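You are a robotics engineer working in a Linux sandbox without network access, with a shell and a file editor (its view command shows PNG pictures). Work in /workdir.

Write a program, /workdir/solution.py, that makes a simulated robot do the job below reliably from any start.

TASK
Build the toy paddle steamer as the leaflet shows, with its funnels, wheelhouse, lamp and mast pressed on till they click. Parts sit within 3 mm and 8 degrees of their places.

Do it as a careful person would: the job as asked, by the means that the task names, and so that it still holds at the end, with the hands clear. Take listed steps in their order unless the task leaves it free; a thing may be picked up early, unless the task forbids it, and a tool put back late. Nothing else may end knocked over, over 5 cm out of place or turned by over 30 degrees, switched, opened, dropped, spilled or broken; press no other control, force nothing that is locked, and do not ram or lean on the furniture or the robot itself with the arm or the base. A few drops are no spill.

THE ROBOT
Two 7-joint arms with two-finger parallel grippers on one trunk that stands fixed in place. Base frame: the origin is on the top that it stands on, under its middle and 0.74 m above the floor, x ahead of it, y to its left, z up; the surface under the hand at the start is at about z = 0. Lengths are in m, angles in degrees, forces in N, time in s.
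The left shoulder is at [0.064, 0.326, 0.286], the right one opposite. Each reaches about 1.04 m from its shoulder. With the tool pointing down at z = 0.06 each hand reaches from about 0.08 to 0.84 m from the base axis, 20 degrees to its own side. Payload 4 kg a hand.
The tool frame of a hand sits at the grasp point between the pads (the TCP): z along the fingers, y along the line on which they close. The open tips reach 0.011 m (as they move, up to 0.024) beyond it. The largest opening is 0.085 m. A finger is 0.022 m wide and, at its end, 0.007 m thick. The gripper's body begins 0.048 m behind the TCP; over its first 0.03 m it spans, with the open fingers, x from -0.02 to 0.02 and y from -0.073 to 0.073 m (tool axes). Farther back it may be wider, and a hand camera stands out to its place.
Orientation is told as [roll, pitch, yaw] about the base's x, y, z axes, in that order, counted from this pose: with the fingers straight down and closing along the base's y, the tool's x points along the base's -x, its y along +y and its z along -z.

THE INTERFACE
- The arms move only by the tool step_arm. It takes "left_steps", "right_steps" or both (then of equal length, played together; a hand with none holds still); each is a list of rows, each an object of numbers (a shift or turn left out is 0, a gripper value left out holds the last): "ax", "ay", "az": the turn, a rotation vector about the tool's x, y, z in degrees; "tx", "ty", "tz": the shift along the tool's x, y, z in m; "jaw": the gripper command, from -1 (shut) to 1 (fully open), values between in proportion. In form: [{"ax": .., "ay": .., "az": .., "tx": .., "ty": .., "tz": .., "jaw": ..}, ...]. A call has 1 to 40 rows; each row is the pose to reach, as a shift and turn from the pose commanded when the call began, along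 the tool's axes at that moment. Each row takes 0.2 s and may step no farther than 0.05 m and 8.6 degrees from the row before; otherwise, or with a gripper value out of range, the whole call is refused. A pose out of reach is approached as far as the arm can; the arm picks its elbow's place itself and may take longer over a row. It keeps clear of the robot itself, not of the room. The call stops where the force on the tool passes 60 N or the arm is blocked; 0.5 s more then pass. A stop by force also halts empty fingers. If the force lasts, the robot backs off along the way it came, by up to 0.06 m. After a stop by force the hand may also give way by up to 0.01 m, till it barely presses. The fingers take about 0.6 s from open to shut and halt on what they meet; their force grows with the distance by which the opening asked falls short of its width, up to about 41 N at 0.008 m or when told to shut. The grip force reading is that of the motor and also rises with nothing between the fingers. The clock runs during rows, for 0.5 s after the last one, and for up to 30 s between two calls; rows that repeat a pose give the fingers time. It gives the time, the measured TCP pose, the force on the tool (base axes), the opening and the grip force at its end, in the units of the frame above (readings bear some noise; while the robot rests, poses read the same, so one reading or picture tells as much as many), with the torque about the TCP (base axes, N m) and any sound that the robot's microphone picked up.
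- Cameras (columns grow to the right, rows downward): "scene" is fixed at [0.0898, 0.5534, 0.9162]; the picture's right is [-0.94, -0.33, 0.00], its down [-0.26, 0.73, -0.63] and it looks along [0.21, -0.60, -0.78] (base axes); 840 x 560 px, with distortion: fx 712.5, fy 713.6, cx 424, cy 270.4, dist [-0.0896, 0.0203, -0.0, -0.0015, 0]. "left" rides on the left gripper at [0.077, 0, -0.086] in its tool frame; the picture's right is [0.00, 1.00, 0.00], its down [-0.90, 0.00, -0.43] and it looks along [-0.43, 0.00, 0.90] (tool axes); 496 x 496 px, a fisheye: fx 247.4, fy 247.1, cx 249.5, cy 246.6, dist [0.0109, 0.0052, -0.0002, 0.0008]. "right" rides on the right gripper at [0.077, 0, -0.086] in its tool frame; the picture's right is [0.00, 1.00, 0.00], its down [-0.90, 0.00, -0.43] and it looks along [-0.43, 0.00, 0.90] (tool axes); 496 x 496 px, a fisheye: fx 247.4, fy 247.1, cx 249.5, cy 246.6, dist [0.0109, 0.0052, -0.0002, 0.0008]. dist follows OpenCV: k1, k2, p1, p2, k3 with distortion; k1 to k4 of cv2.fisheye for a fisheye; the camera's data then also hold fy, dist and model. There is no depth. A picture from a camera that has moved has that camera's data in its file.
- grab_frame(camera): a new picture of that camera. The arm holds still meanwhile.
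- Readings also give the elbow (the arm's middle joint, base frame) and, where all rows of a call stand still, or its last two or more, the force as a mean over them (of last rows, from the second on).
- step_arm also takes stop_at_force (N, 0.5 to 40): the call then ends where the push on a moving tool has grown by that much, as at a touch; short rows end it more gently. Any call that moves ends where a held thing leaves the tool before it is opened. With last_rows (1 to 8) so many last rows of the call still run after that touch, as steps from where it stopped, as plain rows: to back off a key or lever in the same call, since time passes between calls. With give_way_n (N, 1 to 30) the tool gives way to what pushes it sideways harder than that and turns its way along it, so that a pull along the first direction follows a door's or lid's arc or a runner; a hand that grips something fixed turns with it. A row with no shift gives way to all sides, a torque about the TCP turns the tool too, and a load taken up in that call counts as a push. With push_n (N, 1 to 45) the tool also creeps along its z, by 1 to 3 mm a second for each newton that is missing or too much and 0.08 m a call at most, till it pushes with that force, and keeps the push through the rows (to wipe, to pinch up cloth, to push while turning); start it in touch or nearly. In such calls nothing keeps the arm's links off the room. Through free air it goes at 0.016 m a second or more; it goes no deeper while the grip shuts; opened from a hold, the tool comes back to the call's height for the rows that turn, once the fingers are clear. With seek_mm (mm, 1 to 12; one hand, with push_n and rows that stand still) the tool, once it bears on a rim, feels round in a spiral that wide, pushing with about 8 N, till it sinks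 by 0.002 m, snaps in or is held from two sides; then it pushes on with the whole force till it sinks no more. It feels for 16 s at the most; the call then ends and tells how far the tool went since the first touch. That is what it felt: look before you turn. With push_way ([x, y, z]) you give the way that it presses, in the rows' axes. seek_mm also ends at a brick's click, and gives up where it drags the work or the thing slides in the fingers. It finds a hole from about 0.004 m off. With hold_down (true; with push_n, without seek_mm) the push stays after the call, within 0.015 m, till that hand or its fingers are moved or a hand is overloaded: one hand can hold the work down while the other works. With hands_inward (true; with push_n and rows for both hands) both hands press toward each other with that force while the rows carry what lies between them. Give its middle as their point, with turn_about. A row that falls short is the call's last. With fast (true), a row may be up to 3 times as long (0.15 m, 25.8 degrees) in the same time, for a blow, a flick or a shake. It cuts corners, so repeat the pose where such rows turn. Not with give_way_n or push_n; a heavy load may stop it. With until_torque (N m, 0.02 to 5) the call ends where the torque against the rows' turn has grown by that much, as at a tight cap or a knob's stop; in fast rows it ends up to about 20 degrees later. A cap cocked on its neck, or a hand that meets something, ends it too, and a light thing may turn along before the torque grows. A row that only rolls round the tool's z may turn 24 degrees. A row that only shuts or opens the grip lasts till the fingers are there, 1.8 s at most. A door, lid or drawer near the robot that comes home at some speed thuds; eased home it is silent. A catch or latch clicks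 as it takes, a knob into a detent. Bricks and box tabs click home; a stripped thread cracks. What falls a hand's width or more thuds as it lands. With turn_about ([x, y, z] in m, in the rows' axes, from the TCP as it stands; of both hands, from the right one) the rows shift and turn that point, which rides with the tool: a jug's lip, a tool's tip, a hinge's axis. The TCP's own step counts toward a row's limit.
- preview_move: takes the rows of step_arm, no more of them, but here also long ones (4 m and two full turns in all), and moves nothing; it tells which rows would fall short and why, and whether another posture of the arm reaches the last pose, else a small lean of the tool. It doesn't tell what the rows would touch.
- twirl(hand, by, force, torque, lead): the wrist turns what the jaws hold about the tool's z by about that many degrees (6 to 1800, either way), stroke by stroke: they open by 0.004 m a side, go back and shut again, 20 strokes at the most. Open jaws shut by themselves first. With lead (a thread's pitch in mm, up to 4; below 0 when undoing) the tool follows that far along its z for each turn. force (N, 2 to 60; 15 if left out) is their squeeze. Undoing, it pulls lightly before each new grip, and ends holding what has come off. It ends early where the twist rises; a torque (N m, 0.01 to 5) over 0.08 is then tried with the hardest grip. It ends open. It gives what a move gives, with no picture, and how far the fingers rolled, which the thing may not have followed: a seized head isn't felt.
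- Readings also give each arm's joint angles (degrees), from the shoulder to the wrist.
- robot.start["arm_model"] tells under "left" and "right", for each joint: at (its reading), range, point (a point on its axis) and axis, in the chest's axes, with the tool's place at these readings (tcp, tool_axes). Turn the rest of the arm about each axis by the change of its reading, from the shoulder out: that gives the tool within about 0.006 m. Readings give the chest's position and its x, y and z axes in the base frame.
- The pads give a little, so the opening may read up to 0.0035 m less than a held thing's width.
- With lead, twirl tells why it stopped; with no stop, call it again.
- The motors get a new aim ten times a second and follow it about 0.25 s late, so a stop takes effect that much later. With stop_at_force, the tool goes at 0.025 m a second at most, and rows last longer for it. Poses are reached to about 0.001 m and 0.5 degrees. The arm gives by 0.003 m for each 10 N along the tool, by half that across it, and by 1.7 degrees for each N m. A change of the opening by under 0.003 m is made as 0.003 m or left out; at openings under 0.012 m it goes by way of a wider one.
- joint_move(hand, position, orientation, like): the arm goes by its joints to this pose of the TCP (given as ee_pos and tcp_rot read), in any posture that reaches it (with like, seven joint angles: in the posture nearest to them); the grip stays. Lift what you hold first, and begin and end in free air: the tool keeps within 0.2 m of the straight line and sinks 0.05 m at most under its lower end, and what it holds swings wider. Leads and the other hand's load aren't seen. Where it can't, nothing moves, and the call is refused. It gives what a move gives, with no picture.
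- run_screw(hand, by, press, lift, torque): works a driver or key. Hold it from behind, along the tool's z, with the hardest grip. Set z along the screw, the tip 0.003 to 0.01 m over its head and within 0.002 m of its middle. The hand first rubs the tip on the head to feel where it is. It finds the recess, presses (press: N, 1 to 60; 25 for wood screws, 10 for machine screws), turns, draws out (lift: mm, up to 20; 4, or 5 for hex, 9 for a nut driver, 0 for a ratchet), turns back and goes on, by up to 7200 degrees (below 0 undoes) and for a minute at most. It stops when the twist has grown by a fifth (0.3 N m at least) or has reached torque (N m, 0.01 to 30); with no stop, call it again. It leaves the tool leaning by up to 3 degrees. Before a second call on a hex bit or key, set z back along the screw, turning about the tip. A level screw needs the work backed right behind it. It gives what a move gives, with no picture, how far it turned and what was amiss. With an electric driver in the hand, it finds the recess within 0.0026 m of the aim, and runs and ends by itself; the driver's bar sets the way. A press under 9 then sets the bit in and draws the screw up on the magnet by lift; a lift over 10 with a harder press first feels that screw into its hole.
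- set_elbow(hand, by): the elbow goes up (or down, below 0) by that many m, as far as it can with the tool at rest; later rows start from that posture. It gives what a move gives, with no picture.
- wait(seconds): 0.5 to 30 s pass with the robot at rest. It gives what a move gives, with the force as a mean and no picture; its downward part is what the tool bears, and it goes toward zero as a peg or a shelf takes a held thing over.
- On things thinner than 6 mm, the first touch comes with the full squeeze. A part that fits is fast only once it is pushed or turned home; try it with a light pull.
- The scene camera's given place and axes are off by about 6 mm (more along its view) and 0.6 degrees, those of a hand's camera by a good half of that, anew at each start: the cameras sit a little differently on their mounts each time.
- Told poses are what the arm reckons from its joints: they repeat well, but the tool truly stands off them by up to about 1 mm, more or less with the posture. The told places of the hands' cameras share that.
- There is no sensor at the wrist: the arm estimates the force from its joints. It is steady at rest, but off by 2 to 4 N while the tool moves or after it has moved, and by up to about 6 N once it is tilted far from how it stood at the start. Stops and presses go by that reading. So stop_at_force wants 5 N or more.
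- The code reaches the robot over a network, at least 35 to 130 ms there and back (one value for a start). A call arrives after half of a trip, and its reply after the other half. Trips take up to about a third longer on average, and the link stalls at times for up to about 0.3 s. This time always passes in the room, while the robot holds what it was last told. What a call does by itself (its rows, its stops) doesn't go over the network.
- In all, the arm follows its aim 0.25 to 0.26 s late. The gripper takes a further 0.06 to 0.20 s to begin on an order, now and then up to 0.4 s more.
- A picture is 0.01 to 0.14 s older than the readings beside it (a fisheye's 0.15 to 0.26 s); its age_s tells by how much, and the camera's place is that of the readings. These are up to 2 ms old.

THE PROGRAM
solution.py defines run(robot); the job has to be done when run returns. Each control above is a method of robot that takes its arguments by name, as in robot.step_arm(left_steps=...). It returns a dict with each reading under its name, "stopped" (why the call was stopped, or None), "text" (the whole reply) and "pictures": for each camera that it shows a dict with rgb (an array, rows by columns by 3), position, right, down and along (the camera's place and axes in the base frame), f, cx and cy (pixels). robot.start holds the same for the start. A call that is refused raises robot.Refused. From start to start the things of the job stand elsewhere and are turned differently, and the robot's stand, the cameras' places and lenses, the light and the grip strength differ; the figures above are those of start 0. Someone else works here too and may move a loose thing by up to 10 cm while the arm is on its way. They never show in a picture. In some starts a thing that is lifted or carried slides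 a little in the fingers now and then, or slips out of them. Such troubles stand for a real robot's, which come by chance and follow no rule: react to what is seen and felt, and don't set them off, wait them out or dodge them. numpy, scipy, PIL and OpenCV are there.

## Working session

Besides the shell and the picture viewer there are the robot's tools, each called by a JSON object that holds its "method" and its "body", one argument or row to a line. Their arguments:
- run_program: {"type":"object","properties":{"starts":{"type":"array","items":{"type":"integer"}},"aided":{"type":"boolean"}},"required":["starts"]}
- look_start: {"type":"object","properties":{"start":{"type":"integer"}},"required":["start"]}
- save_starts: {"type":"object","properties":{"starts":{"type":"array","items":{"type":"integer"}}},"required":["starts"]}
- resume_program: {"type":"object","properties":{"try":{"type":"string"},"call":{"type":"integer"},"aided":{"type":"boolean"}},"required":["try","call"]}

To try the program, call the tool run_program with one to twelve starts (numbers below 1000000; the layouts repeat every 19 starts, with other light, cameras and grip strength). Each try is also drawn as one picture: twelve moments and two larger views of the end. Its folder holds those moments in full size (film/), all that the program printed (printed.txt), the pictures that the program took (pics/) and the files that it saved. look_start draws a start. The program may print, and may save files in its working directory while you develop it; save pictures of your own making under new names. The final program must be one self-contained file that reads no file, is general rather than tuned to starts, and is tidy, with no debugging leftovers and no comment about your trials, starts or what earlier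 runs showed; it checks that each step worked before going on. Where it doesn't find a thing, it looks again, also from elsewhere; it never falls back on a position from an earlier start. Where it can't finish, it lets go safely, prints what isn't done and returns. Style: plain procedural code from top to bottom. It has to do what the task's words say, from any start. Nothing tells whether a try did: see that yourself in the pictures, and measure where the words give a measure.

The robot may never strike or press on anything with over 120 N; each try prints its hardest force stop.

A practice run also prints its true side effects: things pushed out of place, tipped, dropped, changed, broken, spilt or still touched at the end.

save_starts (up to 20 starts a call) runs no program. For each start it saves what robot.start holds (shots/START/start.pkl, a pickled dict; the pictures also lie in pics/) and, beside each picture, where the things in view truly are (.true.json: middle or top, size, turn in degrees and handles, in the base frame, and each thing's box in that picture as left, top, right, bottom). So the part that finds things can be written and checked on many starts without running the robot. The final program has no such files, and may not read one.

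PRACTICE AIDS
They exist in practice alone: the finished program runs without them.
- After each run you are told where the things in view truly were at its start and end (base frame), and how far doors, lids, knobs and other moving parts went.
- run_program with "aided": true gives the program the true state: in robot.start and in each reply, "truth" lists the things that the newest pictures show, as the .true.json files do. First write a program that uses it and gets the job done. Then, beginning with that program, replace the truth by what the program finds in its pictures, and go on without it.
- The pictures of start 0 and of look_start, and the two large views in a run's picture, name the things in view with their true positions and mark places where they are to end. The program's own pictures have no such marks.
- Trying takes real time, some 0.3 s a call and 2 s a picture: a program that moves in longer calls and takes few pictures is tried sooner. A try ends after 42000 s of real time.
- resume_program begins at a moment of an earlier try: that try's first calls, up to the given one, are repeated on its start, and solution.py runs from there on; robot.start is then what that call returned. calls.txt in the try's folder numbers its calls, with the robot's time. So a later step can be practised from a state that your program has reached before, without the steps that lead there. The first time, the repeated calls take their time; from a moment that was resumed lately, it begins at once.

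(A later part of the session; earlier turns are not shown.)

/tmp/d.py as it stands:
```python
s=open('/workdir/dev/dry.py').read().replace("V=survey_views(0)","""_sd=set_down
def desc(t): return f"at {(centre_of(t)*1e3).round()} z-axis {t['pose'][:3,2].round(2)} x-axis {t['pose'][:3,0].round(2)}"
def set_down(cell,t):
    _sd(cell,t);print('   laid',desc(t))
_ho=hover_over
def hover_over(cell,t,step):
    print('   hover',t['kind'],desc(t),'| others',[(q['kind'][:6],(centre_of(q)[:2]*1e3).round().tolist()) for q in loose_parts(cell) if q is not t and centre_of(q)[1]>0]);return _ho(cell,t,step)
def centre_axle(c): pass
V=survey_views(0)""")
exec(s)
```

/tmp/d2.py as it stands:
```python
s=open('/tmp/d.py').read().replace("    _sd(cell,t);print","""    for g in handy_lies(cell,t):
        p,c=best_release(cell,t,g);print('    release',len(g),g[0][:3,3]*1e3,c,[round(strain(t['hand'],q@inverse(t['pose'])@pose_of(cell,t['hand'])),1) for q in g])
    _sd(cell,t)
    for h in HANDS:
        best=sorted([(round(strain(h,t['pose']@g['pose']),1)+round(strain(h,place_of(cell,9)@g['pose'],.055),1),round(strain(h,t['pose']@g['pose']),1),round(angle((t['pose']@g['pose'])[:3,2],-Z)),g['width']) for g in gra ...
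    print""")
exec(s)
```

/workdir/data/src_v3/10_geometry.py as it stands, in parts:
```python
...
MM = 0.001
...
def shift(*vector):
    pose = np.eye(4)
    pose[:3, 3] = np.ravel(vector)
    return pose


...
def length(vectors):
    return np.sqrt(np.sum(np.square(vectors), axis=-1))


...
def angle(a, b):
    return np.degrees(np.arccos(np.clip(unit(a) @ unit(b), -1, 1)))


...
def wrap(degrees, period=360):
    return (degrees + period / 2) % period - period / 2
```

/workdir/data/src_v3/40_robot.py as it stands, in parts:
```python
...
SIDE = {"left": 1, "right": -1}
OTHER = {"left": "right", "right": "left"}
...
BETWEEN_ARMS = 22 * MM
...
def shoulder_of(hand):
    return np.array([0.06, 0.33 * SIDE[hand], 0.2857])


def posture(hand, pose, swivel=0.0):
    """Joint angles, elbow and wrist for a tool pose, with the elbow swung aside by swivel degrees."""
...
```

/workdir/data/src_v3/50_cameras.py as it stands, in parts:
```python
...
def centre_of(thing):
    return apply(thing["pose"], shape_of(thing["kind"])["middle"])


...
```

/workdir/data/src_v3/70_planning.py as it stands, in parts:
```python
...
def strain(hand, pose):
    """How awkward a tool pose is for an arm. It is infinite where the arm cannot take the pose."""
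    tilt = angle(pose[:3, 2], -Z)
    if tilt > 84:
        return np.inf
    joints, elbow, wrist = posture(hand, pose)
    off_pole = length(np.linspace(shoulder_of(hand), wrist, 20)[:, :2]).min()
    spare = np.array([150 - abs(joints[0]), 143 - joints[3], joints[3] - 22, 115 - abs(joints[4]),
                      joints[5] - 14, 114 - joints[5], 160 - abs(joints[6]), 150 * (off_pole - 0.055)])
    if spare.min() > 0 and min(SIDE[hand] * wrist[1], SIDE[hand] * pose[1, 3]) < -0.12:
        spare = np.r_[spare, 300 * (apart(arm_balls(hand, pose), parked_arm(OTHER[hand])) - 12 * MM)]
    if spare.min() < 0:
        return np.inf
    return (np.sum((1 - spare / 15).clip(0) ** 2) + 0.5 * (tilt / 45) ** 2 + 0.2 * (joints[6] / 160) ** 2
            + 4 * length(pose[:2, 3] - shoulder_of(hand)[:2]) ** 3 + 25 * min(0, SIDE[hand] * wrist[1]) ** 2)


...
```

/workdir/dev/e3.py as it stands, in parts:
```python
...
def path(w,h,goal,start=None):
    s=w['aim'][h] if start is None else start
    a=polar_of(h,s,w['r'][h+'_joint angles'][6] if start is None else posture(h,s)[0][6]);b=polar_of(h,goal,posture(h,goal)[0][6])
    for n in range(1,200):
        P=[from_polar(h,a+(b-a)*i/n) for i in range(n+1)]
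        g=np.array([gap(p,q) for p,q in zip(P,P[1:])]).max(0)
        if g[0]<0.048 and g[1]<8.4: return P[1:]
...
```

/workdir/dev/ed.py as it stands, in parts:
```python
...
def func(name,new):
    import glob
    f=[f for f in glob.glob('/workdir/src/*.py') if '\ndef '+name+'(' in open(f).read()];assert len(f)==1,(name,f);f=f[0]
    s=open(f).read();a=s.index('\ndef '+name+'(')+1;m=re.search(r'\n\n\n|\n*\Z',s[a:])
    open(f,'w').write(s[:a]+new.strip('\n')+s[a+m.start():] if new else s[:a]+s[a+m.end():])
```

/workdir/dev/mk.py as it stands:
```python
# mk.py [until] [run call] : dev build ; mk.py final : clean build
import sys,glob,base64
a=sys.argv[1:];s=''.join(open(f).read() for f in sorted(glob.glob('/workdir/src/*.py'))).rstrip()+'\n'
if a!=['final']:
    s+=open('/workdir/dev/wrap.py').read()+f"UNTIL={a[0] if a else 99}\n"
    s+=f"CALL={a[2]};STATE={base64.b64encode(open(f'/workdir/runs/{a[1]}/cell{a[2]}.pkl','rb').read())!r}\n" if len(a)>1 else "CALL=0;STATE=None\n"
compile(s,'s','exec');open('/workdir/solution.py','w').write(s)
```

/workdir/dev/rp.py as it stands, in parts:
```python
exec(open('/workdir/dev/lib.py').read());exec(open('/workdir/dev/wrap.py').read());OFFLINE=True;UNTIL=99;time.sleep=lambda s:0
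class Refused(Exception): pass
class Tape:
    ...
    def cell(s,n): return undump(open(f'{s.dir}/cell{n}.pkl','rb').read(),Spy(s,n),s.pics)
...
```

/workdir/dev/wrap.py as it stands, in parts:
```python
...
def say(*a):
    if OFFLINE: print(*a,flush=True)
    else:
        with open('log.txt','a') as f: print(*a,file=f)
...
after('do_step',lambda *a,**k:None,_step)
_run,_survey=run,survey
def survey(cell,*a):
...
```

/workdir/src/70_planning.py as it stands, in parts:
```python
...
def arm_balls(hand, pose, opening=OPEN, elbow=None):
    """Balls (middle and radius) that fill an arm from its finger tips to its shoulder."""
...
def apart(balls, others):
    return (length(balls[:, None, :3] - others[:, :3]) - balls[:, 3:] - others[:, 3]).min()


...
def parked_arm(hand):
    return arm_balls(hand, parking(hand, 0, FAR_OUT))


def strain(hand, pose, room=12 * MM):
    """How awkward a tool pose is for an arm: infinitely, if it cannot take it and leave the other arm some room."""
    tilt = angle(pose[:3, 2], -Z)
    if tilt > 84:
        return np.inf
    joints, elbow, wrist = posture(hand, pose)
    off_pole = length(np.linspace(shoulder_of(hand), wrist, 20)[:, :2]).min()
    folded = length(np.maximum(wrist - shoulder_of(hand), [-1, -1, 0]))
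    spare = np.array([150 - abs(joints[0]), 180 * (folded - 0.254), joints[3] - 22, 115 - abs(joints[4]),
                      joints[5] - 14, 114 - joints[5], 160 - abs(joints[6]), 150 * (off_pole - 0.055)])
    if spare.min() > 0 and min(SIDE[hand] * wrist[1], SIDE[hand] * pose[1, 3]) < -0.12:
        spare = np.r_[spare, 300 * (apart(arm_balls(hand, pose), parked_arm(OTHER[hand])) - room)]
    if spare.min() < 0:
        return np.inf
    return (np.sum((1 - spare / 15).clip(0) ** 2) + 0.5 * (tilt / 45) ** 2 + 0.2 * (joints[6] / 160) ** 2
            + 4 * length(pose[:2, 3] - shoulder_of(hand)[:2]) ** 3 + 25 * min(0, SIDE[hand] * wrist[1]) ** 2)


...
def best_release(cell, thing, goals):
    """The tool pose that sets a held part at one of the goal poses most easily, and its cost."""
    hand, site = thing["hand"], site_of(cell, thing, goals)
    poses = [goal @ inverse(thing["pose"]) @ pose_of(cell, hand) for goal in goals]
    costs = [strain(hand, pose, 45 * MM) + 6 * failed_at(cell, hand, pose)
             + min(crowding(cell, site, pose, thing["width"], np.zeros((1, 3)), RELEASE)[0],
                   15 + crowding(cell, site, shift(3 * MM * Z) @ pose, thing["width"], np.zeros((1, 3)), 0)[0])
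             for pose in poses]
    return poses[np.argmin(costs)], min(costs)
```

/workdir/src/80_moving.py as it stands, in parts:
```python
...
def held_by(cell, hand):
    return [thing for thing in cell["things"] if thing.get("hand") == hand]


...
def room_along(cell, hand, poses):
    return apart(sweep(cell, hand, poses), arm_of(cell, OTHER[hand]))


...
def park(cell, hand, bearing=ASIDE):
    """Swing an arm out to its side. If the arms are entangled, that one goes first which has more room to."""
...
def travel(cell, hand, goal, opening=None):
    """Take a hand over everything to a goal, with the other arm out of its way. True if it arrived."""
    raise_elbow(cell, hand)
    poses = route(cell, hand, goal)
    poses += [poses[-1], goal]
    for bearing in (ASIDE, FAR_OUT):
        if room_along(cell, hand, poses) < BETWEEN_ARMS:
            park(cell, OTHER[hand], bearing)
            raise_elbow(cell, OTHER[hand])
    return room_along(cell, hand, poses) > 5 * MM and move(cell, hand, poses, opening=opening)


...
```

```bash
cd /workdir && cat > /tmp/e.py <<'E'
import sys;sys.path.insert(0,'/workdir/dev');from ed import *
sub('70','''    folded = length(np.maximum(wrist - shoulder_of(hand), [-1, -1, 0]))
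    spare = np.array([150 - abs(joints[0]), 180 * (folded - 0.254), joints[3] - 22,''','''    spare = np.array([150 - abs(joints[0]), 143 - joints[3], joints[3] - 22,''',
'''    if spare.min() < 0:
        return np.inf''','''    if spare.min() < 0 or length(np.maximum(wrist - shoulder_of(hand), [-1, -1, 0])) < 0.24:
        return np.inf''')
sub('80','''        if room_along(cell, hand, poses) < BETWEEN_ARMS:
            park(cell, OTHER[hand], bearing)''','''        if room_along(cell, hand, poses + [shift(-50 * MM * Z) @ goal]) < BETWEEN_ARMS:
            park(cell, OTHER[hand], bearing)''')
E
python /tmp/e.py; python /tmp/d2.py 5:9 | grep -v "^  axle" | sed 's/np.float64//g' | head -14;  grep -h "plan wheelhouse" runs/017_start1{08,10,12,13,16}/printed.txt
```

```text
== 5
   hover wheelhouse at [133. 274.  17.] z-axis [-0.56  0.82 -0.15] x-axis [-0.25  0.01  0.97] | others [('orange', [197.0, 81.0]), ('roof', [409.0, 250.0]), ('lamp', [340.0, 370.0])]
    release 12 [305.88 219.74   9.  ] inf [inf, inf, inf, inf, inf, inf, inf, inf, inf, inf, inf, inf]
    release 6 [319.75 236.82  26.  ] 0.5907890410632628 [inf, inf, inf, (0.6), (0.6), (0.7)]
     left [(3.0, 1.9, 82.0, 0.034), (3.3, 1.6, 75.0, 0.034), (3.7, 1.3, 67.0, 0.034), (4.0, 1.0, 60.0, 0.034), (4.4, 0.8, 53.0, 0.034)]
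     right [(3.8, 1.5, 15.0, 0.034), (4.0, 1.8, 8.0, 0.034), (inf, 2.2, 0.0, 0.034), (inf, 2.3, 22.0, 0.034), (inf, 2.7, 8.0, 0.034)]
   laid at [306. 220.  24.] z-axis [-0.41 -0.91  0.  ] x-axis [0. 0. 1.]
   hover wheelhouse at [306. 220.  24.] z-axis [-0.41 -0.91  0.  ] x-axis [0. 0. 1.] | others [('orange', [197.0, 81.0]), ('roof', [409.0, 250.0]), ('lamp', [340.0, 370.0])]
  9  whee:l2.0(38,45)->[315. 241.] whee:l1.5(38,45)->[315. 241.] whee:r4.4(15,75) whee:r3.9(15,75) obs(0.43,18cm,124) arm52 hand70 thing17travel bad0
  rows 173 t 7 MB 129
  plan wheelhouse (6.3, 'right', 0.006, 8, 83) 0.2s
  plan wheelhouse (5.68, 'right', 0.006, 7, 83) 0.1s
  plan wheelhouse (5.64, 'right', 0.006, 7, 83) 0.1s
  plan wheelhouse (6.52, 'left', 0.006, 59, 30) 0.3s
  plan wheelhouse (5.22, 'left', 0.006, 53, 38) 0.1s
  plan wheelhouse (5.59, 'left', 0.006, 53, 38) 0.2s
  plan wheelhouse (5.04, 'left', 0.006, 53, 38) 0.2s
  plan wheelhouse (5.6, 'right', 0.006, 7, 83) 0.3s
  plan wheelhouse (5.12, 'right', 0.006, 7, 83) 0.1s
  plan wheelhouse (4.49, 'right', 0.006, 15, 75) 0.3s
  plan wheelhouse (3.99, 'right', 0.006, 15, 75) 0.1s
  plan wheelhouse (4.79, 'right', 0.006, 23, 68) 0.3s
  plan wheelhouse (4.29, 'right', 0.006, 23, 68) 0.2s
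```

```bash
cd /workdir && sed -i 's/\[-1, -1, 0\])) < 0.24:/[-1, -1, 0])) < 0.254:/' src/70_planning.py; python /tmp/d2.py 5:9 | grep -v "^  axle" | sed 's/np.float64//g' | grep -v "^     \(left\|right\)" | cut -c1-200; sed -i 's/\[-1, -1, 0\])) < 0.254:/[-1, -1, 0])) < 0.24:/' src/70_planning.py
```

```text
== 5
   hover wheelhouse at [133. 274.  17.] z-axis [-0.56  0.82 -0.15] x-axis [-0.25  0.01  0.97] | others [('orange', [197.0, 81.0]), ('roof', [409.0, 250.0]), ('lamp', [340.0, 370.0])]
    release 12 [305.88 219.74   9.  ] inf [inf, inf, inf, inf, inf, inf, inf, inf, inf, inf, inf, inf]
    release 6 [319.75 236.82  26.  ] 0.5907890410632628 [inf, inf, inf, (0.6), (0.6), (0.7)]
   laid at [306. 220.  24.] z-axis [-0.41 -0.91  0.  ] x-axis [0. 0. 1.]
   hover wheelhouse at [306. 220.  24.] z-axis [-0.41 -0.91  0.  ] x-axis [0. 0. 1.] | others [('orange', [197.0, 81.0]), ('roof', [409.0, 250.0]), ('lamp', [340.0, 370.0])]
    release 12 [305.88 219.74   9.  ] inf [inf, inf, inf, inf, inf, inf, inf, inf, inf, inf, inf, inf]
    release 6 [319.75 236.82  26.  ] 0.49106903745216157 [inf, inf, inf, (0.8), (0.4), (0.3)]
   laid at [306. 220.  24.] z-axis [-0.41 -0.91  0.  ] x-axis [0. 0. 1.]
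   hover wheelhouse at [306. 220.  24.] z-axis [-0.41 -0.91  0.  ] x-axis [0. 0. 1.] | others [('orange', [197.0, 81.0]), ('roof', [409.0, 250.0]), ('lamp', [340.0, 370.0])]
    release 12 [305.88 219.74   9.  ] inf [inf, inf, inf, inf, inf, inf, inf, inf, inf, inf, inf, inf]
    release 6 [319.75 236.82  26.  ] 0.4910690374521661 [inf, inf, inf, (0.8), (0.4), (0.3)]
   laid at [306. 220.  24.] z-axis [-0.41 -0.91  0.  ] x-axis [0. 0. 1.]
   hover wheelhouse at [306. 220.  24.] z-axis [-0.41 -0.91  0.  ] x-axis [0. 0. 1.] | others [('orange', [197.0, 81.0]), ('roof', [409.0, 250.0]), ('lamp', [340.0, 370.0])]
  9  whee:l2.0(38,45)->[315. 241.] whee:l1.5(38,45)->[315. 241.] whee:l3.8(30,60)->[292. 212.] whee:l3.3(30,60)->[292. 212.] whee:l10.0(45,45) whee:l9.7(45,45) obs(0.34,32cm,47) arm37 hand40 thing14tr
  rows 274 t 15 MB 129
```

```bash
cd /workdir && cat > /tmp/e.py <<'E'
import sys;sys.path.insert(0,'/workdir/dev');from ed import *
func('strain','''
def strain(hand, pose, room=12 * MM, leniency=0):
    """How awkward a tool pose is for an arm: infinitely, if it cannot take it and leave the other arm some room."""
    tilt = angle(pose[:3, 2], -Z)
    if tilt > 84 + 2 * leniency:
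        return np.inf
    joints, _, wrist = posture(hand, pose)
    off_pole = length(np.linspace(shoulder_of(hand), wrist, 20)[:, :2]).min()
    off_shoulder = length(np.maximum(wrist - shoulder_of(hand), [-1, -1, 0]))
    spare = leniency + np.array([150 - abs(joints[0]), min(143 - joints[3], 180 * (off_shoulder - 0.243)),
                                 joints[3] - 22, 115 - abs(joints[4]), joints[5] - 14, 114 - joints[5],
                                 160 - abs(joints[6]), 150 * (off_pole - 0.055)])
    if spare.min() > 0 and min(SIDE[hand] * wrist[1], SIDE[hand] * pose[1, 3]) < -0.12:
        spare = np.r_[spare, leniency + 300 * (apart(arm_balls(hand, pose), parked_arm(OTHER[hand])) - room)]
    if spare.min() < 0:
        return np.inf
    return (np.sum((1 - spare / 15).clip(0) ** 2) + 0.5 * (tilt / 45) ** 2 + 0.2 * (joints[6] / 160) ** 2
            + 4 * length(pose[:2, 3] - shoulder_of(hand)[:2]) ** 3 + 25 * min(0, SIDE[hand] * wrist[1]) ** 2)
''')
sub('70','strain(hand, pose, 45 * MM)','strain(hand, pose, 50 * MM, 3)')
sub('/workdir/dev/wrap.py',"_run,_survey=run,survey","""DROPS=0
_move=move
def move(cell,hand,corners,*a,**k):
    held=held_by(cell,hand)
    if DROPS and held and sys._getframe(1).f_code.co_name=='travel' and sys._getframe(2).f_code.co_name=='line_up':
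        if 'dice' not in cell:
            cell['dice']=np.random.default_rng(int(abs(cell['boat'][0]['pose'][0,3])*1e9)%10**6);cell['drops']=set(cell['dice'].choice(np.arange(1,18),DROPS,replace=False).tolist());say('  !drops',cell['drops'])
        if cell['step'] in cell['drops']:
            cell['drops'].remove(cell['step']);n=max(1,int(len(corners)*cell['dice'].uniform(0,.8)));_move(cell,hand,corners[:n]);say('  !DROP',held[0]['kind'],centre_of(held[0])*1e3)
            _move(cell,hand,[cell['aims'][hand]],opening=held[0]['width']+.012);return False
    return _move(cell,hand,corners,*a,**k)
_run,_survey=run,survey""")
E
python /tmp/e.py; export OMP_NUM_THREADS=1; (python dev/dry.py 5:9:12 6:9 13:9:12 15:9:12 > /tmp/a1 2>&1 &  python dev/dry.py 2:9:12 14:9 17:9 18:9 10:9 > /tmp/a2 2>&1; wait; cat /tmp/a1 /tmp/a2) | grep -v "axle\|rows"; grep -h -B1 "left the tool" runs/01[67]*/printed.txt | cut -c1-130
```

```text
== 5
  9  whee:l2.0(38,45)->[315. 241.] whee:l1.5(38,45)->[315. 241.] whee:r4.5(15,75) whee:r4.0(15,75) obs(0.43,18cm,124) arm52 hand70 thing17travel bad0
  12  lamp:l1.2(11,15)->[363. 267.] lamp:l0.7(11,15)->[363. 267.] lamp:r6.0(22,68) lamp:r5.5(22,68) obs(0.51,18cm,130) arm39 hand51 thing11travel bad0
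== 6
     bad move left [339.87 232.11 170.39] [ 82.  41.   0. 145.  70.  65. 154.]
  9  whee:l4.2(50,67)->[340. 232.] whee:l3.7(50,67)->[340. 232.] whee:l1.4(8,7) whee:l0.9(8,7) obs(0.42,18cm,105) arm41 hand50 thing15travel bad2
== 13
  9  whee:r6.7(8,83) whee:r6.2(8,83) obs(0.49,18cm,125) arm85 hand97 thing8travel bad0
  12  lamp:l2.5(30,30)->[357. 199.] lamp:l2.0(30,30)->[357. 199.] lamp:r4.3(15,75) lamp:r3.8(15,75) obs(0.47,18cm,136) arm40 hand51 thing12travel bad0
== 15
  9  whee:l5.7(52,38) whee:l5.2(52,38) obs(0.49,27cm,69) arm64 hand70 thing17travel bad0
  12  lamp:r5.8(22,68) lamp:r5.3(22,68) obs(0.51,18cm,130) arm39 hand51 thing11travel bad0
== 2
  9  whee:r5.3(15,75) whee:r4.8(15,75) obs(0.45,18cm,123) arm85 hand94 thing18travel bad0
  12  lamp:r6.1(15,75) lamp:r5.6(15,75) obs(0.54,15cm,147) arm46 hand57 thing12travel bad0
== 14
     bad travel right [417.4  159.08 129.82] [  55.   34.   -0.  110.  134.    2. -176.]
  9  whee:r4.5(45,45) whee:r4.0(45,45) obs(0.45,18cm,112) arm86 hand97 thing14travel bad2
== 17
  9  whee:r5.3(22,68) whee:r4.8(22,68) obs(0.47,18cm,121) arm49 hand69 thing16travel bad0
== 18
  9  whee:r4.6(15,75) whee:r4.1(15,75) obs(0.45,18cm,123) arm89 hand99 thing17travel bad0
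== 10
  9  whee:l1.3(8,8)->[365. 251.] whee:l0.8(8,8)->[365. 251.] whee:r5.0(15,75) whee:r4.5(15,75) obs(0.43,18cm,124) arm52 hand70 thing18travel bad0
    183 393s/1297 l rise 3 [522.9 256.8  51.2] F [ 2.  0. -1.] w25.7 el8 {'head pan, tilt': '[-11.1, 68.2]'}
    184 398s/1306 l travel 35 [375.1  57.1 153.8] F [ 2.  1. -1.] w15.6 el69 {'stopped': 'stopped in row 26 (left hand): the held 
--
    289 616s/1866 r park 14 [ 380.2 -471.3  258.1] F [-2. -0. -1.] w85.1 el67 {'stops so far': '2, the hardest at 68 N'}
    290 619s/1871 l travel 18 [259.4 -51.8 156.4] F [-2. -1.  1.] w15.7 el10 {'stopped': 'stopped in row 11 (left hand): the held 
--
    293 651s/1546 r rise 3 [443.  254.8  70.9] F [-2. -0.  0.] w34.0 el31
    294 656s/1556 r travel 40 [384.7  67.4 104.6] F [-0. -1.  2.] w23.9 el179 {'stopped': 'stopped in row 23 (right hand): the hel
--
    85 219s/829 r rise 3 [403.8 -54.5  57.3] F [-2. -0. -2.] w58.1 el10
    86 220s/831 r travel 9 [373.1 -52.9 134.5] F [ 1. -2.  0.] w47.9 el7 {'stopped': 'stopped in row 4 (right hand): the held thin
--
    119 292s/1020 l raise_elbow 0 [ 191.9 -341.6   57.4] F [2. 1. 3.] w54.0 el42
    120 297s/1027 l travel 29 [300.7 -82.9 158.1] F [ 0. -2.  3.] w43.9 el5 {'stopped': 'stopped in row 22 (left hand): the held t
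--
    112 243s/909 r rise 3 [ 257.5 -350.9   58.5] F [-1.  2. -1.] w51.9 el56
    113 243s/910 r travel 30 [ 257.5 -351.2   63.4] F [-1.  2. -1.] w44.0 el56 {'stopped': 'stopped in row 1 (right hand): the hel
--
    237 499s/1397 r park 17 [ 379.6 -472.8  238.3] F [-1.  2.  0.] w27.9 el44
    238 503s/1403 l travel 35 [392.7 239.5 110.3] F [-0.  0.  1.] w15.6 el17 {'stopped': 'stopped in row 14 (left hand): the held 
--
    369 841s/1987 r park 9 [ 236.1 -633.   239.1] F [-0. -2. -1.] w55.1 el36
    370 847s/1997 l travel 37 [483.2 282.4 206.8] F [1. 2. 1.] w0.0 el5 {'stopped': 'stopped in row 24 (left hand): the held thing
```

```bash
cd /workdir && python dev/mk.py && df -h /workdir | tail -1 && du -sh runs
```

```text
/dev/vda        252G  3.2G   78G   4% /
1.5G	runs
```

{"method": "run_program", "body": {
  "starts": [118,119,120,121,122,123,124,125,126,127]
}}

```text
start 118: the program ran to its end; ended at 1659 s after 723 calls; force stops 0; side effects: none; picture: runs/021_start118/film.png
truly, at the start (base frame, m): paddle wheel axle middle [0.109, 0.199, 0.028], turned -162.0 degrees; main deck middle [0.455, -0.025, 0.025], turned -90.0 degrees; boat saloon middle [0.25, -0.02, 0.022], turned -90.0 degrees; upper deck middle [0.226, -0.318, 0.018], turned -3.0 degrees; funnel top middle [0.385, 0.197, 0.015], turned 26.0 degrees; funnel top middle [0.503, -0.29, 0.015], turned -106.0 degrees; wheelhouse roof middle [0.226, 0.339, 0.014], turned -20.0 degrees; lifeboat middle [0.255, -0.155, 0.016], turned -90.0 degrees; lifebuoy ring middle [0.293, 0.173, 0.014], turned 112.0 degrees; lifebuoy ring middle [0.32, -0.22, 0.014], turned -90.0 degrees; cargo barrel middle [0.545, -0.364, 0.01], turned -114.0 degrees; boat flag middle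 [0.162, -0.237, 0.01], turned 27.0 degrees; boat funnel middle [0.413, 0.15, 0.021], turned -144.0 degrees; boat funnel middle [0.425, -0.181, 0.021], turned -163.0 degrees; boat wheelhouse middle [0.342, 0.311, 0.024], turned -155.0 degrees; boat lamp middle [0.556, 0.267, 0.008], turned -18.0 degrees
truly, at the end (base frame, m): paddle wheel axle middle [0.354, -0.004, 0.041], turned 91.0 degrees; main deck middle [0.354, -0.022, 0.065], turned -88.0 degrees; boat saloon middle [0.353, -0.004, 0.072], turned 91.0 degrees; upper deck middle [0.354, -0.003, 0.094], turned -88.0 degrees; funnel top middle [0.353, 0.019, 0.137], turned 34.0 degrees; funnel top middle [0.354, -0.024, 0.137], turned -99.0 degrees; wheelhouse roof middle [0.355, -0.06, 0.125], turned 80.0 degrees; lifeboat middle [0.351, 0.052, 0.101], turned 92.0 degrees; lifebuoy ring middle [0.35, 0.088, 0.064], turned 56.0 degrees; lifebuoy ring middle [0.35, 0.088, 0.073], turned 159.0 degrees; cargo barrel middle [0.357, -0.101, 0.069], turned 159.0 degrees; boat flag middle [0.357, -0.121, 0.129], turned -89.0 degrees; boat funnel middle [0.353, 0.019, 0.117], turned -23.0 degrees; boat funnel middle [0.354, -0.025, 0.117], turned -164.0 degrees; boat wheelhouse middle [0.355, -0.059, 0.116], turned -89.0 degrees; boat lamp middle [0.355, -0.059, 0.139], turned -70.0 degrees
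The steamer is built.

start 119: the program ran to its end; ended at 1339 s after 571 calls; force stops 0; side effects: none; picture: runs/021_start119/film.png
truly, at the start (base frame, m): paddle wheel axle middle [0.23, 0.195, 0.037], turned -90.0 degrees; main deck middle [0.405, -0.025, 0.025], turned -90.0 degrees; boat saloon middle [0.216, -0.028, 0.022], turned -103.0 degrees; upper deck middle [0.239, -0.331, 0.018], turned -92.0 degrees; funnel top middle [0.434, 0.346, 0.012], turned -42.0 degrees; funnel top middle [0.519, -0.265, 0.006], turned -102.0 degrees; wheelhouse roof middle [0.408, 0.25, 0.014], turned 61.0 degrees; lifeboat middle [0.235, -0.205, 0.016], turned 80.0 degrees; lifebuoy ring middle [0.197, 0.08, 0.014], turned 60.0 degrees; lifebuoy ring middle [0.382, -0.192, 0.014], turned -11.0 degrees; cargo barrel middle [0.38, -0.351, 0.019], turned -121.0 degrees; boat flag middle [0.379, -0.4, 0.01], turned 31.0 degrees; boat funnel middle [0.365, 0.153, 0.021], turned -100.0 degrees; boat funnel middle [0.297, -0.203, 0.021], turned 62.0 degrees; boat wheelhouse middle [0.133, 0.274, 0.019], turned -180.0 degrees; boat lamp middle [0.339, 0.369, 0.008], turned -153.0 degrees
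truly, at the end (base frame, m): paddle wheel axle middle [0.305, -0.004, 0.041], turned -90.0 degrees; main deck middle [0.306, -0.024, 0.065], turned -90.0 degrees; boat saloon middle [0.305, -0.004, 0.072], turned 90.0 degrees; upper deck middle [0.305, -0.004, 0.094], turned -90.0 degrees; funnel top middle [0.305, 0.017, 0.137], turned -159.0 degrees; funnel top middle [0.305, -0.027, 0.137], turned -161.0 degrees; wheelhouse roof middle [0.305, -0.061, 0.125], turned 136.0 degrees; lifeboat middle [0.304, 0.052, 0.101], turned -89.0 degrees; lifebuoy ring middle [0.305, 0.087, 0.064], turned 33.0 degrees; lifebuoy ring middle [0.305, 0.087, 0.073], turned -151.0 degrees; cargo barrel middle [0.306, -0.101, 0.069], turned 117.0 degrees; boat flag middle [0.306, -0.122, 0.129], turned -90.0 degrees; boat funnel middle [0.306, 0.018, 0.117], turned -45.0 degrees; boat funnel middle [0.306, -0.026, 0.117], turned -150.0 degrees; boat wheelhouse middle [0.305, -0.06, 0.116], turned -90.0 degrees; boat lamp middle [0.305, -0.06, 0.139], turned -62.0 degrees
The steamer is built.

start 120: the program ran to its end; ended at 1407 s after 571 calls; force stops 0; side effects: none; picture: runs/021_start120/film.png
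truly, at the start (base frame, m): paddle wheel axle middle [0.41, 0.234, 0.037], turned 89.0 degrees; main deck middle [0.405, -0.025, 0.025], turned -90.0 degrees; boat saloon middle [0.201, -0.053, 0.022], turned 65.0 degrees; upper deck middle [0.164, -0.311, 0.018], turned -86.0 degrees; funnel top middle [0.061, 0.239, 0.006], turned -137.0 degrees; funnel top middle [0.27, -0.375, 0.015], turned 138.0 degrees; wheelhouse roof middle [0.416, 0.335, 0.014], turned -152.0 degrees; lifeboat middle [0.205, -0.155, 0.016], turned -90.0 degrees; lifebuoy ring middle [0.264, 0.144, 0.014], turned -100.0 degrees; lifebuoy ring middle [0.27, -0.22, 0.014], turned -90.0 degrees; cargo barrel middle [0.448, -0.274, 0.019], turned -143.0 degrees; boat flag middle [0.376, -0.359, 0.019], turned 108.0 degrees; boat funnel middle [0.405, 0.18, 0.032], turned -90.0 degrees; boat funnel middle [0.362, -0.208, 0.021], turned -36.0 degrees; boat wheelhouse middle [0.287, 0.364, 0.015], turned 102.0 degrees; boat lamp middle [0.247, 0.234, 0.017], turned -132.0 degrees
truly, at the end (base frame, m): paddle wheel axle middle [0.306, -0.003, 0.041], turned 90.0 degrees; main deck middle [0.306, -0.023, 0.065], turned -90.0 degrees; boat saloon middle [0.305, -0.005, 0.072], turned -90.0 degrees; upper deck middle [0.305, -0.004, 0.094], turned -91.0 degrees; funnel top middle [0.305, 0.018, 0.137], turned -85.0 degrees; funnel top middle [0.305, -0.026, 0.137], turned 94.0 degrees; wheelhouse roof middle [0.305, -0.06, 0.125], turned -94.0 degrees; lifeboat middle [0.305, 0.051, 0.101], turned 89.0 degrees; lifebuoy ring middle [0.305, 0.087, 0.064], turned -147.0 degrees; lifebuoy ring middle [0.305, 0.087, 0.073], turned 158.0 degrees; cargo barrel middle [0.306, -0.101, 0.069],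 turned 128.0 degrees; boat flag middle [0.306, -0.121, 0.129], turned -91.0 degrees; boat funnel middle [0.306, 0.018, 0.117], turned -119.0 degrees; boat funnel middle [0.306, -0.026, 0.117], turned -128.0 degrees; boat wheelhouse middle [0.305, -0.06, 0.116], turned 89.0 degrees; boat lamp middle [0.305, -0.06, 0.139], turned -88.0 degrees
The steamer is built.

start 121: the program ran to its end; ended at 1259 s after 553 calls; force stops 0; side effects: none; picture: runs/021_start121/film.png
truly, at the start (base frame, m): paddle wheel axle middle [0.218, 0.177, 0.033], turned -81.0 degrees; main deck middle [0.455, -0.025, 0.025], turned -90.0 degrees; boat saloon middle [0.25, -0.02, 0.022], turned -90.0 degrees; upper deck middle [0.272, -0.307, 0.018], turned -151.0 degrees; funnel top middle [0.32, 0.285, 0.015], turned 43.0 degrees; funnel top middle [0.64, -0.313, 0.006], turned -173.0 degrees; wheelhouse roof middle [0.385, 0.347, 0.011], turned 41.0 degrees; lifeboat middle [0.255, -0.132, 0.016], turned -173.0 degrees; lifebuoy ring middle [0.255, 0.11, 0.014], turned -90.0 degrees; lifebuoy ring middle [0.34, -0.213, 0.014], turned 11.0 degrees; cargo barrel middle [0.431, -0.378, 0.019], turned -91.0 degrees; boat flag middle [0.501, -0.333, 0.019], turned 101.0 degrees; boat funnel middle [0.378, 0.149, 0.021], turned -88.0 degrees; boat funnel middle [0.461, -0.21, 0.021], turned 102.0 degrees; boat wheelhouse middle [0.487, 0.166, 0.024], turned 108.0 degrees; boat lamp middle [0.273, 0.338, 0.017], turned -60.0 degrees
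truly, at the end (base frame, m): paddle wheel axle middle [0.356, -0.003, 0.041], turned -90.0 degrees; main deck middle [0.355, -0.022, 0.065], turned -90.0 degrees; boat saloon middle [0.356, -0.002, 0.072], turned -89.0 degrees; upper deck middle [0.355, -0.003, 0.094], turned -89.0 degrees; funnel top middle [0.356, -0.025, 0.137], turned 102.0 degrees; funnel top middle [0.354, 0.019, 0.137], turned -59.0 degrees; wheelhouse roof middle [0.357, -0.058, 0.125], turned -138.0 degrees; lifeboat middle [0.353, 0.053, 0.101], turned 92.0 degrees; lifebuoy ring middle [0.354, 0.088, 0.064], turned -104.0 degrees; lifebuoy ring middle [0.354, 0.089, 0.073], turned -95.0 degrees; cargo barrel middle [0.357, -0.1, 0.069], turned -146.0 degrees; boat flag middle [0.357, -0.121, 0.129], turned -90.0 degrees; boat funnel middle [0.355, 0.019, 0.117], turned -164.0 degrees; boat funnel middle [0.355, -0.025, 0.117], turned -150.0 degrees; boat wheelhouse middle [0.356, -0.059, 0.116], turned -88.0 degrees; boat lamp middle [0.356, -0.059, 0.139], turned -152.0 degrees
The steamer is built.

start 122: the program ran to its end; ended at 1406 s after 586 calls; force stops 0; side effects: none; picture: runs/021_start122/film.png
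truly, at the start (base frame, m): paddle wheel axle middle [0.201, 0.202, 0.037], turned 55.0 degrees; main deck middle [0.405, -0.025, 0.025], turned -90.0 degrees; boat saloon middle [0.2, -0.02, 0.022], turned -90.0 degrees; upper deck middle [0.24, -0.331, 0.018], turned 110.0 degrees; funnel top middle [0.523, 0.256, 0.006], turned 33.0 degrees; funnel top middle [0.377, -0.385, 0.013], turned 128.0 degrees; wheelhouse roof middle [0.199, 0.318, 0.014], turned 147.0 degrees; lifeboat middle [0.205, -0.155, 0.016], turned -90.0 degrees; lifebuoy ring middle [0.226, 0.082, 0.014], turned 118.0 degrees; lifebuoy ring middle [0.237, -0.212, 0.014], turned 4.0 degrees; cargo barrel middle [0.454, -0.297, 0.019], turned 136.0 degrees; boat flag middle [0.508, -0.287, 0.01], turned -7.0 degrees; boat funnel middle [0.355, 0.162, 0.021], turned -60.0 degrees; boat funnel middle [0.374, -0.214, 0.021], turned 164.0 degrees; boat wheelhouse middle [0.335, 0.229, 0.024], turned 76.0 degrees; boat lamp middle [0.254, 0.355, 0.008], turned 172.0 degrees
truly, at the end (base frame, m): paddle wheel axle middle [0.306, -0.005, 0.041], turned 89.0 degrees; main deck middle [0.306, -0.024, 0.065], turned -90.0 degrees; boat saloon middle [0.306, -0.004, 0.072], turned -89.0 degrees; upper deck middle [0.306, -0.005, 0.094], turned -91.0 degrees; funnel top middle [0.305, 0.017, 0.137], turned -91.0 degrees; funnel top middle [0.305, -0.027, 0.137], turned -103.0 degrees; wheelhouse roof middle [0.306, -0.06, 0.125], turned -128.0 degrees; lifeboat middle [0.308, 0.051, 0.101], turned 87.0 degrees; lifebuoy ring middle [0.306, 0.087, 0.064], turned 23.0 degrees; lifebuoy ring middle [0.306, 0.087, 0.073], turned -115.0 degrees; cargo barrel middle [0.305, -0.102, 0.069], turned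 98.0 degrees; boat flag middle [0.305, -0.122, 0.129], turned -91.0 degrees; boat funnel middle [0.306, 0.017, 0.117], turned -10.0 degrees; boat funnel middle [0.306, -0.027, 0.117], turned -178.0 degrees; boat wheelhouse middle [0.306, -0.061, 0.116], turned -92.0 degrees; boat lamp middle [0.305, -0.061, 0.139], turned -14.0 degrees
The steamer is built.

start 123: the program ran to its end; ended at 1309 s after 576 calls; force stops 1, the hardest at 60 N; side effects: none; picture: runs/021_start123/film.png
truly, at the start (base frame, m): paddle wheel axle middle [0.23, 0.195, 0.037], turned -90.0 degrees; main deck middle [0.405, -0.025, 0.025], turned -90.0 degrees; boat saloon middle [0.205, 0.017, 0.022], turned 102.0 degrees; upper deck middle [0.14, -0.243, 0.016], turned -180.0 degrees; funnel top middle [0.521, 0.245, 0.006], turned 120.0 degrees; funnel top middle [0.447, -0.329, 0.015], turned -90.0 degrees; wheelhouse roof middle [0.224, 0.335, 0.014], turned 71.0 degrees; lifeboat middle [0.401, -0.223, 0.016], turned 49.0 degrees; lifebuoy ring middle [0.205, 0.11, 0.014], turned -90.0 degrees; lifebuoy ring middle [0.259, -0.23, 0.014], turned -131.0 degrees; cargo barrel middle [0.174, -0.119, 0.019], turned -93.0 degrees; boat flag middle [0.339, -0.403, 0.01], turned 177.0 degrees; boat funnel middle [0.337, 0.146, 0.021], turned -92.0 degrees; boat funnel middle [0.346, -0.198, 0.021], turned 156.0 degrees; boat wheelhouse middle [0.36, 0.247, 0.024], turned 149.0 degrees; boat lamp middle [0.451, 0.247, 0.017], turned 62.0 degrees
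truly, at the end (base frame, m): paddle wheel axle middle [0.304, -0.002, 0.041], turned -91.0 degrees; main deck middle [0.305, -0.021, 0.065], turned -90.0 degrees; boat saloon middle [0.305, -0.001, 0.072], turned 91.0 degrees; upper deck middle [0.305, -0.001, 0.094], turned -89.0 degrees; funnel top middle [0.305, -0.023, 0.137], turned -12.0 degrees; funnel top middle [0.304, 0.02, 0.137], turned 27.0 degrees; wheelhouse roof middle [0.306, -0.057, 0.125], turned 154.0 degrees; lifeboat middle [0.303, 0.054, 0.101], turned -89.0 degrees; lifebuoy ring middle [0.303, 0.09, 0.064], turned -111.0 degrees; lifebuoy ring middle [0.303, 0.09, 0.073], turned 142.0 degrees; cargo barrel middle [0.306, -0.099, 0.069], turned 136.0 degrees; boat flag middle [0.305, -0.119, 0.129], turned -89.0 degrees; boat funnel middle [0.305, 0.02, 0.117], turned -180.0 degrees; boat funnel middle [0.305, -0.024, 0.117], turned -163.0 degrees; boat wheelhouse middle [0.306, -0.057, 0.116], turned -88.0 degrees; boat lamp middle [0.306, -0.057, 0.139], turned -49.0 degrees
The steamer is built.

start 124: the program ran to its end; ended at 1293 s after 548 calls; force stops 0; side effects: none; picture: runs/021_start124/film.png
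truly, at the start (base frame, m): paddle wheel axle middle [0.276, 0.206, 0.037], turned -96.0 degrees; main deck middle [0.405, -0.025, 0.025], turned -90.0 degrees; boat saloon middle [0.228, 0.005, 0.022], turned -94.0 degrees; upper deck middle [0.267, -0.324, 0.018], turned 146.0 degrees; funnel top middle [0.463, 0.278, 0.012], turned 45.0 degrees; funnel top middle [0.168, -0.084, 0.015], turned -17.0 degrees; wheelhouse roof middle [0.317, 0.346, 0.011], turned -171.0 degrees; lifeboat middle [0.205, -0.155, 0.016], turned -90.0 degrees; lifebuoy ring middle [0.229, 0.1, 0.014], turned -6.0 degrees; lifebuoy ring middle [0.326, -0.206, 0.014], turned 23.0 degrees; cargo barrel middle [0.569, -0.255, 0.01], turned 48.0 degrees; boat flag middle [0.112, -0.248, 0.01], turned -67.0 degrees; boat funnel middle [0.37, 0.143, 0.021], turned -114.0 degrees; boat funnel middle [0.391, -0.214, 0.021], turned 163.0 degrees; boat wheelhouse middle [0.559, 0.291, 0.015], turned -58.0 degrees; boat lamp middle [0.44, 0.191, 0.017], turned -87.0 degrees
truly, at the end (base frame, m): paddle wheel axle middle [0.305, -0.004, 0.041], turned -91.0 degrees; main deck middle [0.305, -0.023, 0.065], turned -90.0 degrees; boat saloon middle [0.304, -0.004, 0.072], turned -90.0 degrees; upper deck middle [0.304, -0.004, 0.094], turned -90.0 degrees; funnel top middle [0.304, -0.026, 0.137], turned -13.0 degrees; funnel top middle [0.304, 0.018, 0.137], turned -96.0 degrees; wheelhouse roof middle [0.304, -0.06, 0.125], turned -8.0 degrees; lifeboat middle [0.303, 0.051, 0.101], turned 92.0 degrees; lifebuoy ring middle [0.304, 0.088, 0.064], turned -51.0 degrees; lifebuoy ring middle [0.304, 0.087, 0.073], turned -40.0 degrees; cargo barrel middle [0.305, -0.101, 0.069], turned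 80.0 degrees; boat flag middle [0.306, -0.122, 0.129], turned -89.0 degrees; boat funnel middle [0.305, 0.018, 0.117], turned -45.0 degrees; boat funnel middle [0.305, -0.026, 0.117], turned -150.0 degrees; boat wheelhouse middle [0.304, -0.06, 0.116], turned -89.0 degrees; boat lamp middle [0.304, -0.06, 0.139], turned -58.0 degrees
The steamer is built.

start 125: the program ran to its end; ended at 1218 s after 514 calls; force stops 0; side effects: none; picture: runs/021_start125/film.png
truly, at the start (base frame, m): paddle wheel axle middle [0.176, 0.25, 0.037], turned -148.0 degrees; main deck middle [0.407, -0.048, 0.025], turned -84.0 degrees; boat saloon middle [0.2, -0.02, 0.022], turned -90.0 degrees; upper deck middle [0.225, -0.282, 0.018], turned -174.0 degrees; funnel top middle [0.341, 0.354, 0.006], turned 44.0 degrees; funnel top middle [0.148, -0.362, 0.012], turned 92.0 degrees; wheelhouse roof middle [0.469, 0.272, 0.01], turned -115.0 degrees; lifeboat middle [0.206, -0.18, 0.016], turned 84.0 degrees; lifebuoy ring middle [0.215, 0.119, 0.014], turned -33.0 degrees; lifebuoy ring middle [0.233, -0.116, 0.014], turned -163.0 degrees; cargo barrel middle [0.281, -0.392, 0.01], turned 42.0 degrees; boat flag middle [0.468, -0.39, 0.01], turned 3.0 degrees; boat funnel middle [0.403, 0.14, 0.021], turned 61.0 degrees; boat funnel middle [0.375, -0.214, 0.021], turned -50.0 degrees; boat wheelhouse middle [0.347, 0.21, 0.024], turned 136.0 degrees; boat lamp middle [0.403, 0.194, 0.017], turned 91.0 degrees
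truly, at the end (base frame, m): paddle wheel axle middle [0.306, -0.004, 0.041], turned 92.0 degrees; main deck middle [0.307, -0.022, 0.065], turned -89.0 degrees; boat saloon middle [0.305, -0.003, 0.072], turned -88.0 degrees; upper deck middle [0.306, -0.003, 0.094], turned -88.0 degrees; funnel top middle [0.305, 0.019, 0.137], turned 116.0 degrees; funnel top middle [0.306, -0.025, 0.137], turned 49.0 degrees; wheelhouse roof middle [0.307, -0.059, 0.125], turned 176.0 degrees; lifeboat middle [0.303, 0.052, 0.101], turned -90.0 degrees; lifebuoy ring middle [0.304, 0.088, 0.064], turned -45.0 degrees; lifebuoy ring middle [0.303, 0.089, 0.073], turned 110.0 degrees; cargo barrel middle [0.309, -0.1, 0.069], turned 63.0 degrees; boat flag middle [0.308, -0.121, 0.129], turned -90.0 degrees; boat funnel middle [0.306, 0.019, 0.117], turned -163.0 degrees; boat funnel middle [0.307, -0.025, 0.117], turned -164.0 degrees; boat wheelhouse middle [0.307, -0.059, 0.116], turned -87.0 degrees; boat lamp middle [0.307, -0.059, 0.139], turned -175.0 degrees
The steamer is built.

start 126: the program ran to its end; ended at 1240 s after 512 calls; force stops 0; side effects: none; picture: runs/021_start126/film.png
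truly, at the start (base frame, m): paddle wheel axle middle [0.487, 0.304, 0.033], turned 139.0 degrees; main deck middle [0.405, -0.025, 0.025], turned -90.0 degrees; boat saloon middle [0.2, -0.02, 0.022], turned -90.0 degrees; upper deck middle [0.183, -0.216, 0.018], turned -172.0 degrees; funnel top middle [0.332, 0.241, 0.015], turned 114.0 degrees; funnel top middle [0.461, -0.364, 0.012], turned -106.0 degrees; wheelhouse roof middle [0.171, 0.205, 0.014], turned -79.0 degrees; lifeboat middle [0.196, -0.132, 0.016], turned 23.0 degrees; lifebuoy ring middle [0.205, 0.11, 0.014], turned -90.0 degrees; lifebuoy ring middle [0.388, -0.212, 0.014], turned 39.0 degrees; cargo barrel middle [0.27, -0.325, 0.019], turned -94.0 degrees; boat flag middle [0.433, -0.405, 0.01], turned -180.0 degrees; boat funnel middle [0.37, 0.136, 0.021], turned -76.0 degrees; boat funnel middle [0.3, -0.209, 0.021], turned -117.0 degrees; boat wheelhouse middle [0.202, 0.345, 0.024], turned 96.0 degrees; boat lamp middle [0.448, 0.151, 0.017], turned -78.0 degrees
truly, at the end (base frame, m): paddle wheel axle middle [0.306, -0.001, 0.041], turned 90.0 degrees; main deck middle [0.306, -0.021, 0.065], turned -90.0 degrees; boat saloon middle [0.306, -0.001, 0.072], turned -90.0 degrees; upper deck middle [0.305, -0.002, 0.094], turned -90.0 degrees; funnel top middle [0.305, 0.019, 0.137], turned 99.0 degrees; funnel top middle [0.305, -0.025, 0.137], turned -65.0 degrees; wheelhouse roof middle [0.305, -0.058, 0.125], turned 72.0 degrees; lifeboat middle [0.305, 0.053, 0.101], turned 90.0 degrees; lifebuoy ring middle [0.305, 0.09, 0.064], turned -123.0 degrees; lifebuoy ring middle [0.305, 0.09, 0.073], turned -97.0 degrees; cargo barrel middle [0.306, -0.1, 0.069], turned -163.0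 degrees; boat flag middle [0.305, -0.119, 0.129], turned -90.0 degrees; boat funnel middle [0.305, 0.02, 0.117], turned -29.0 degrees; boat funnel middle [0.305, -0.024, 0.117], turned -165.0 degrees; boat wheelhouse middle [0.304, -0.058, 0.116], turned -91.0 degrees; boat lamp middle [0.304, -0.058, 0.139], turned -62.0 degrees
The steamer is built.

start 127: the program ran to its end; ended at 875 s after 311 calls; force stops 0; side effects: none; picture: runs/021_start127/film.png
truly, at the start (base frame, m): paddle wheel axle middle [0.454, 0.284, 0.037], turned -4.0 degrees; main deck middle [0.405, -0.025, 0.025], turned -90.0 degrees; boat saloon middle [0.195, 0.062, 0.022], turned -60.0 degrees; upper deck middle [0.202, -0.316, 0.018], turned 79.0 degrees; funnel top middle [0.159, 0.268, 0.015], turned -170.0 degrees; funnel top middle [0.439, -0.194, 0.015], turned -2.0 degrees; wheelhouse roof middle [0.263, 0.319, 0.014], turned -7.0 degrees; lifeboat middle [0.205, -0.155, 0.016], turned -90.0 degrees; lifebuoy ring middle [0.241, 0.162, 0.014], turned -151.0 degrees; lifebuoy ring middle [0.296, -0.22, 0.014], turned -102.0 degrees; cargo barrel middle [0.531, -0.367, 0.01], turned 17.0 degrees; boat flag middle [0.401, -0.394, 0.01], turned -3.0 degrees; boat funnel middle [0.326, 0.147, 0.021], turned 167.0 degrees; boat funnel middle [0.368, -0.204, 0.021], turned 78.0 degrees; boat wheelhouse middle [0.355, 0.259, 0.024], turned 162.0 degrees; boat lamp middle [0.129, 0.192, 0.008], turned 106.0 degrees
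truly, at the end (base frame, m): paddle wheel axle middle [0.305, -0.004, 0.041], turned -90.0 degrees; main deck middle [0.305, -0.024, 0.065], turned -90.0 degrees; boat saloon middle [0.305, -0.004, 0.072], turned 90.0 degrees; upper deck middle [0.311, -0.003, 0.112], turned -85.0 degrees; funnel top middle [0.159, 0.268, 0.015], turned -170.0 degrees; funnel top middle [0.439, -0.194, 0.015], turned -2.0 degrees; wheelhouse roof middle [0.263, 0.319, 0.014], turned -7.0 degrees; lifeboat middle [0.205, -0.155, 0.016], turned -90.0 degrees; lifebuoy ring middle [0.241, 0.162, 0.014], turned -150.0 degrees; lifebuoy ring middle [0.296, -0.22, 0.014], turned -102.0 degrees; cargo barrel middle [0.531, -0.367, 0.01], turned 17.0 degrees; boat flag middle [0.401, -0.394, 0.01], turned -3.0 degrees; boat funnel middle [0.326, 0.147, 0.021], turned 167.0 degrees; boat funnel middle [0.368, -0.204, 0.021], turned 78.0 degrees; boat wheelhouse middle [0.355, 0.259, 0.024], turned 162.0 degrees; boat lamp middle [0.129, 0.192, 0.008], turned 106.0 degrees
Not done: upper deck not fitted, funnel not fitted, funnel not fitted, funnel top not fitted, funnel top not fitted, wheelhouse not fitted, roof not fitted, lifeboat not fitted, lamp not fitted, orange ring not fitted, white ring not fitted, barrel not fitted, mast not fitted, flag not fitted
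```

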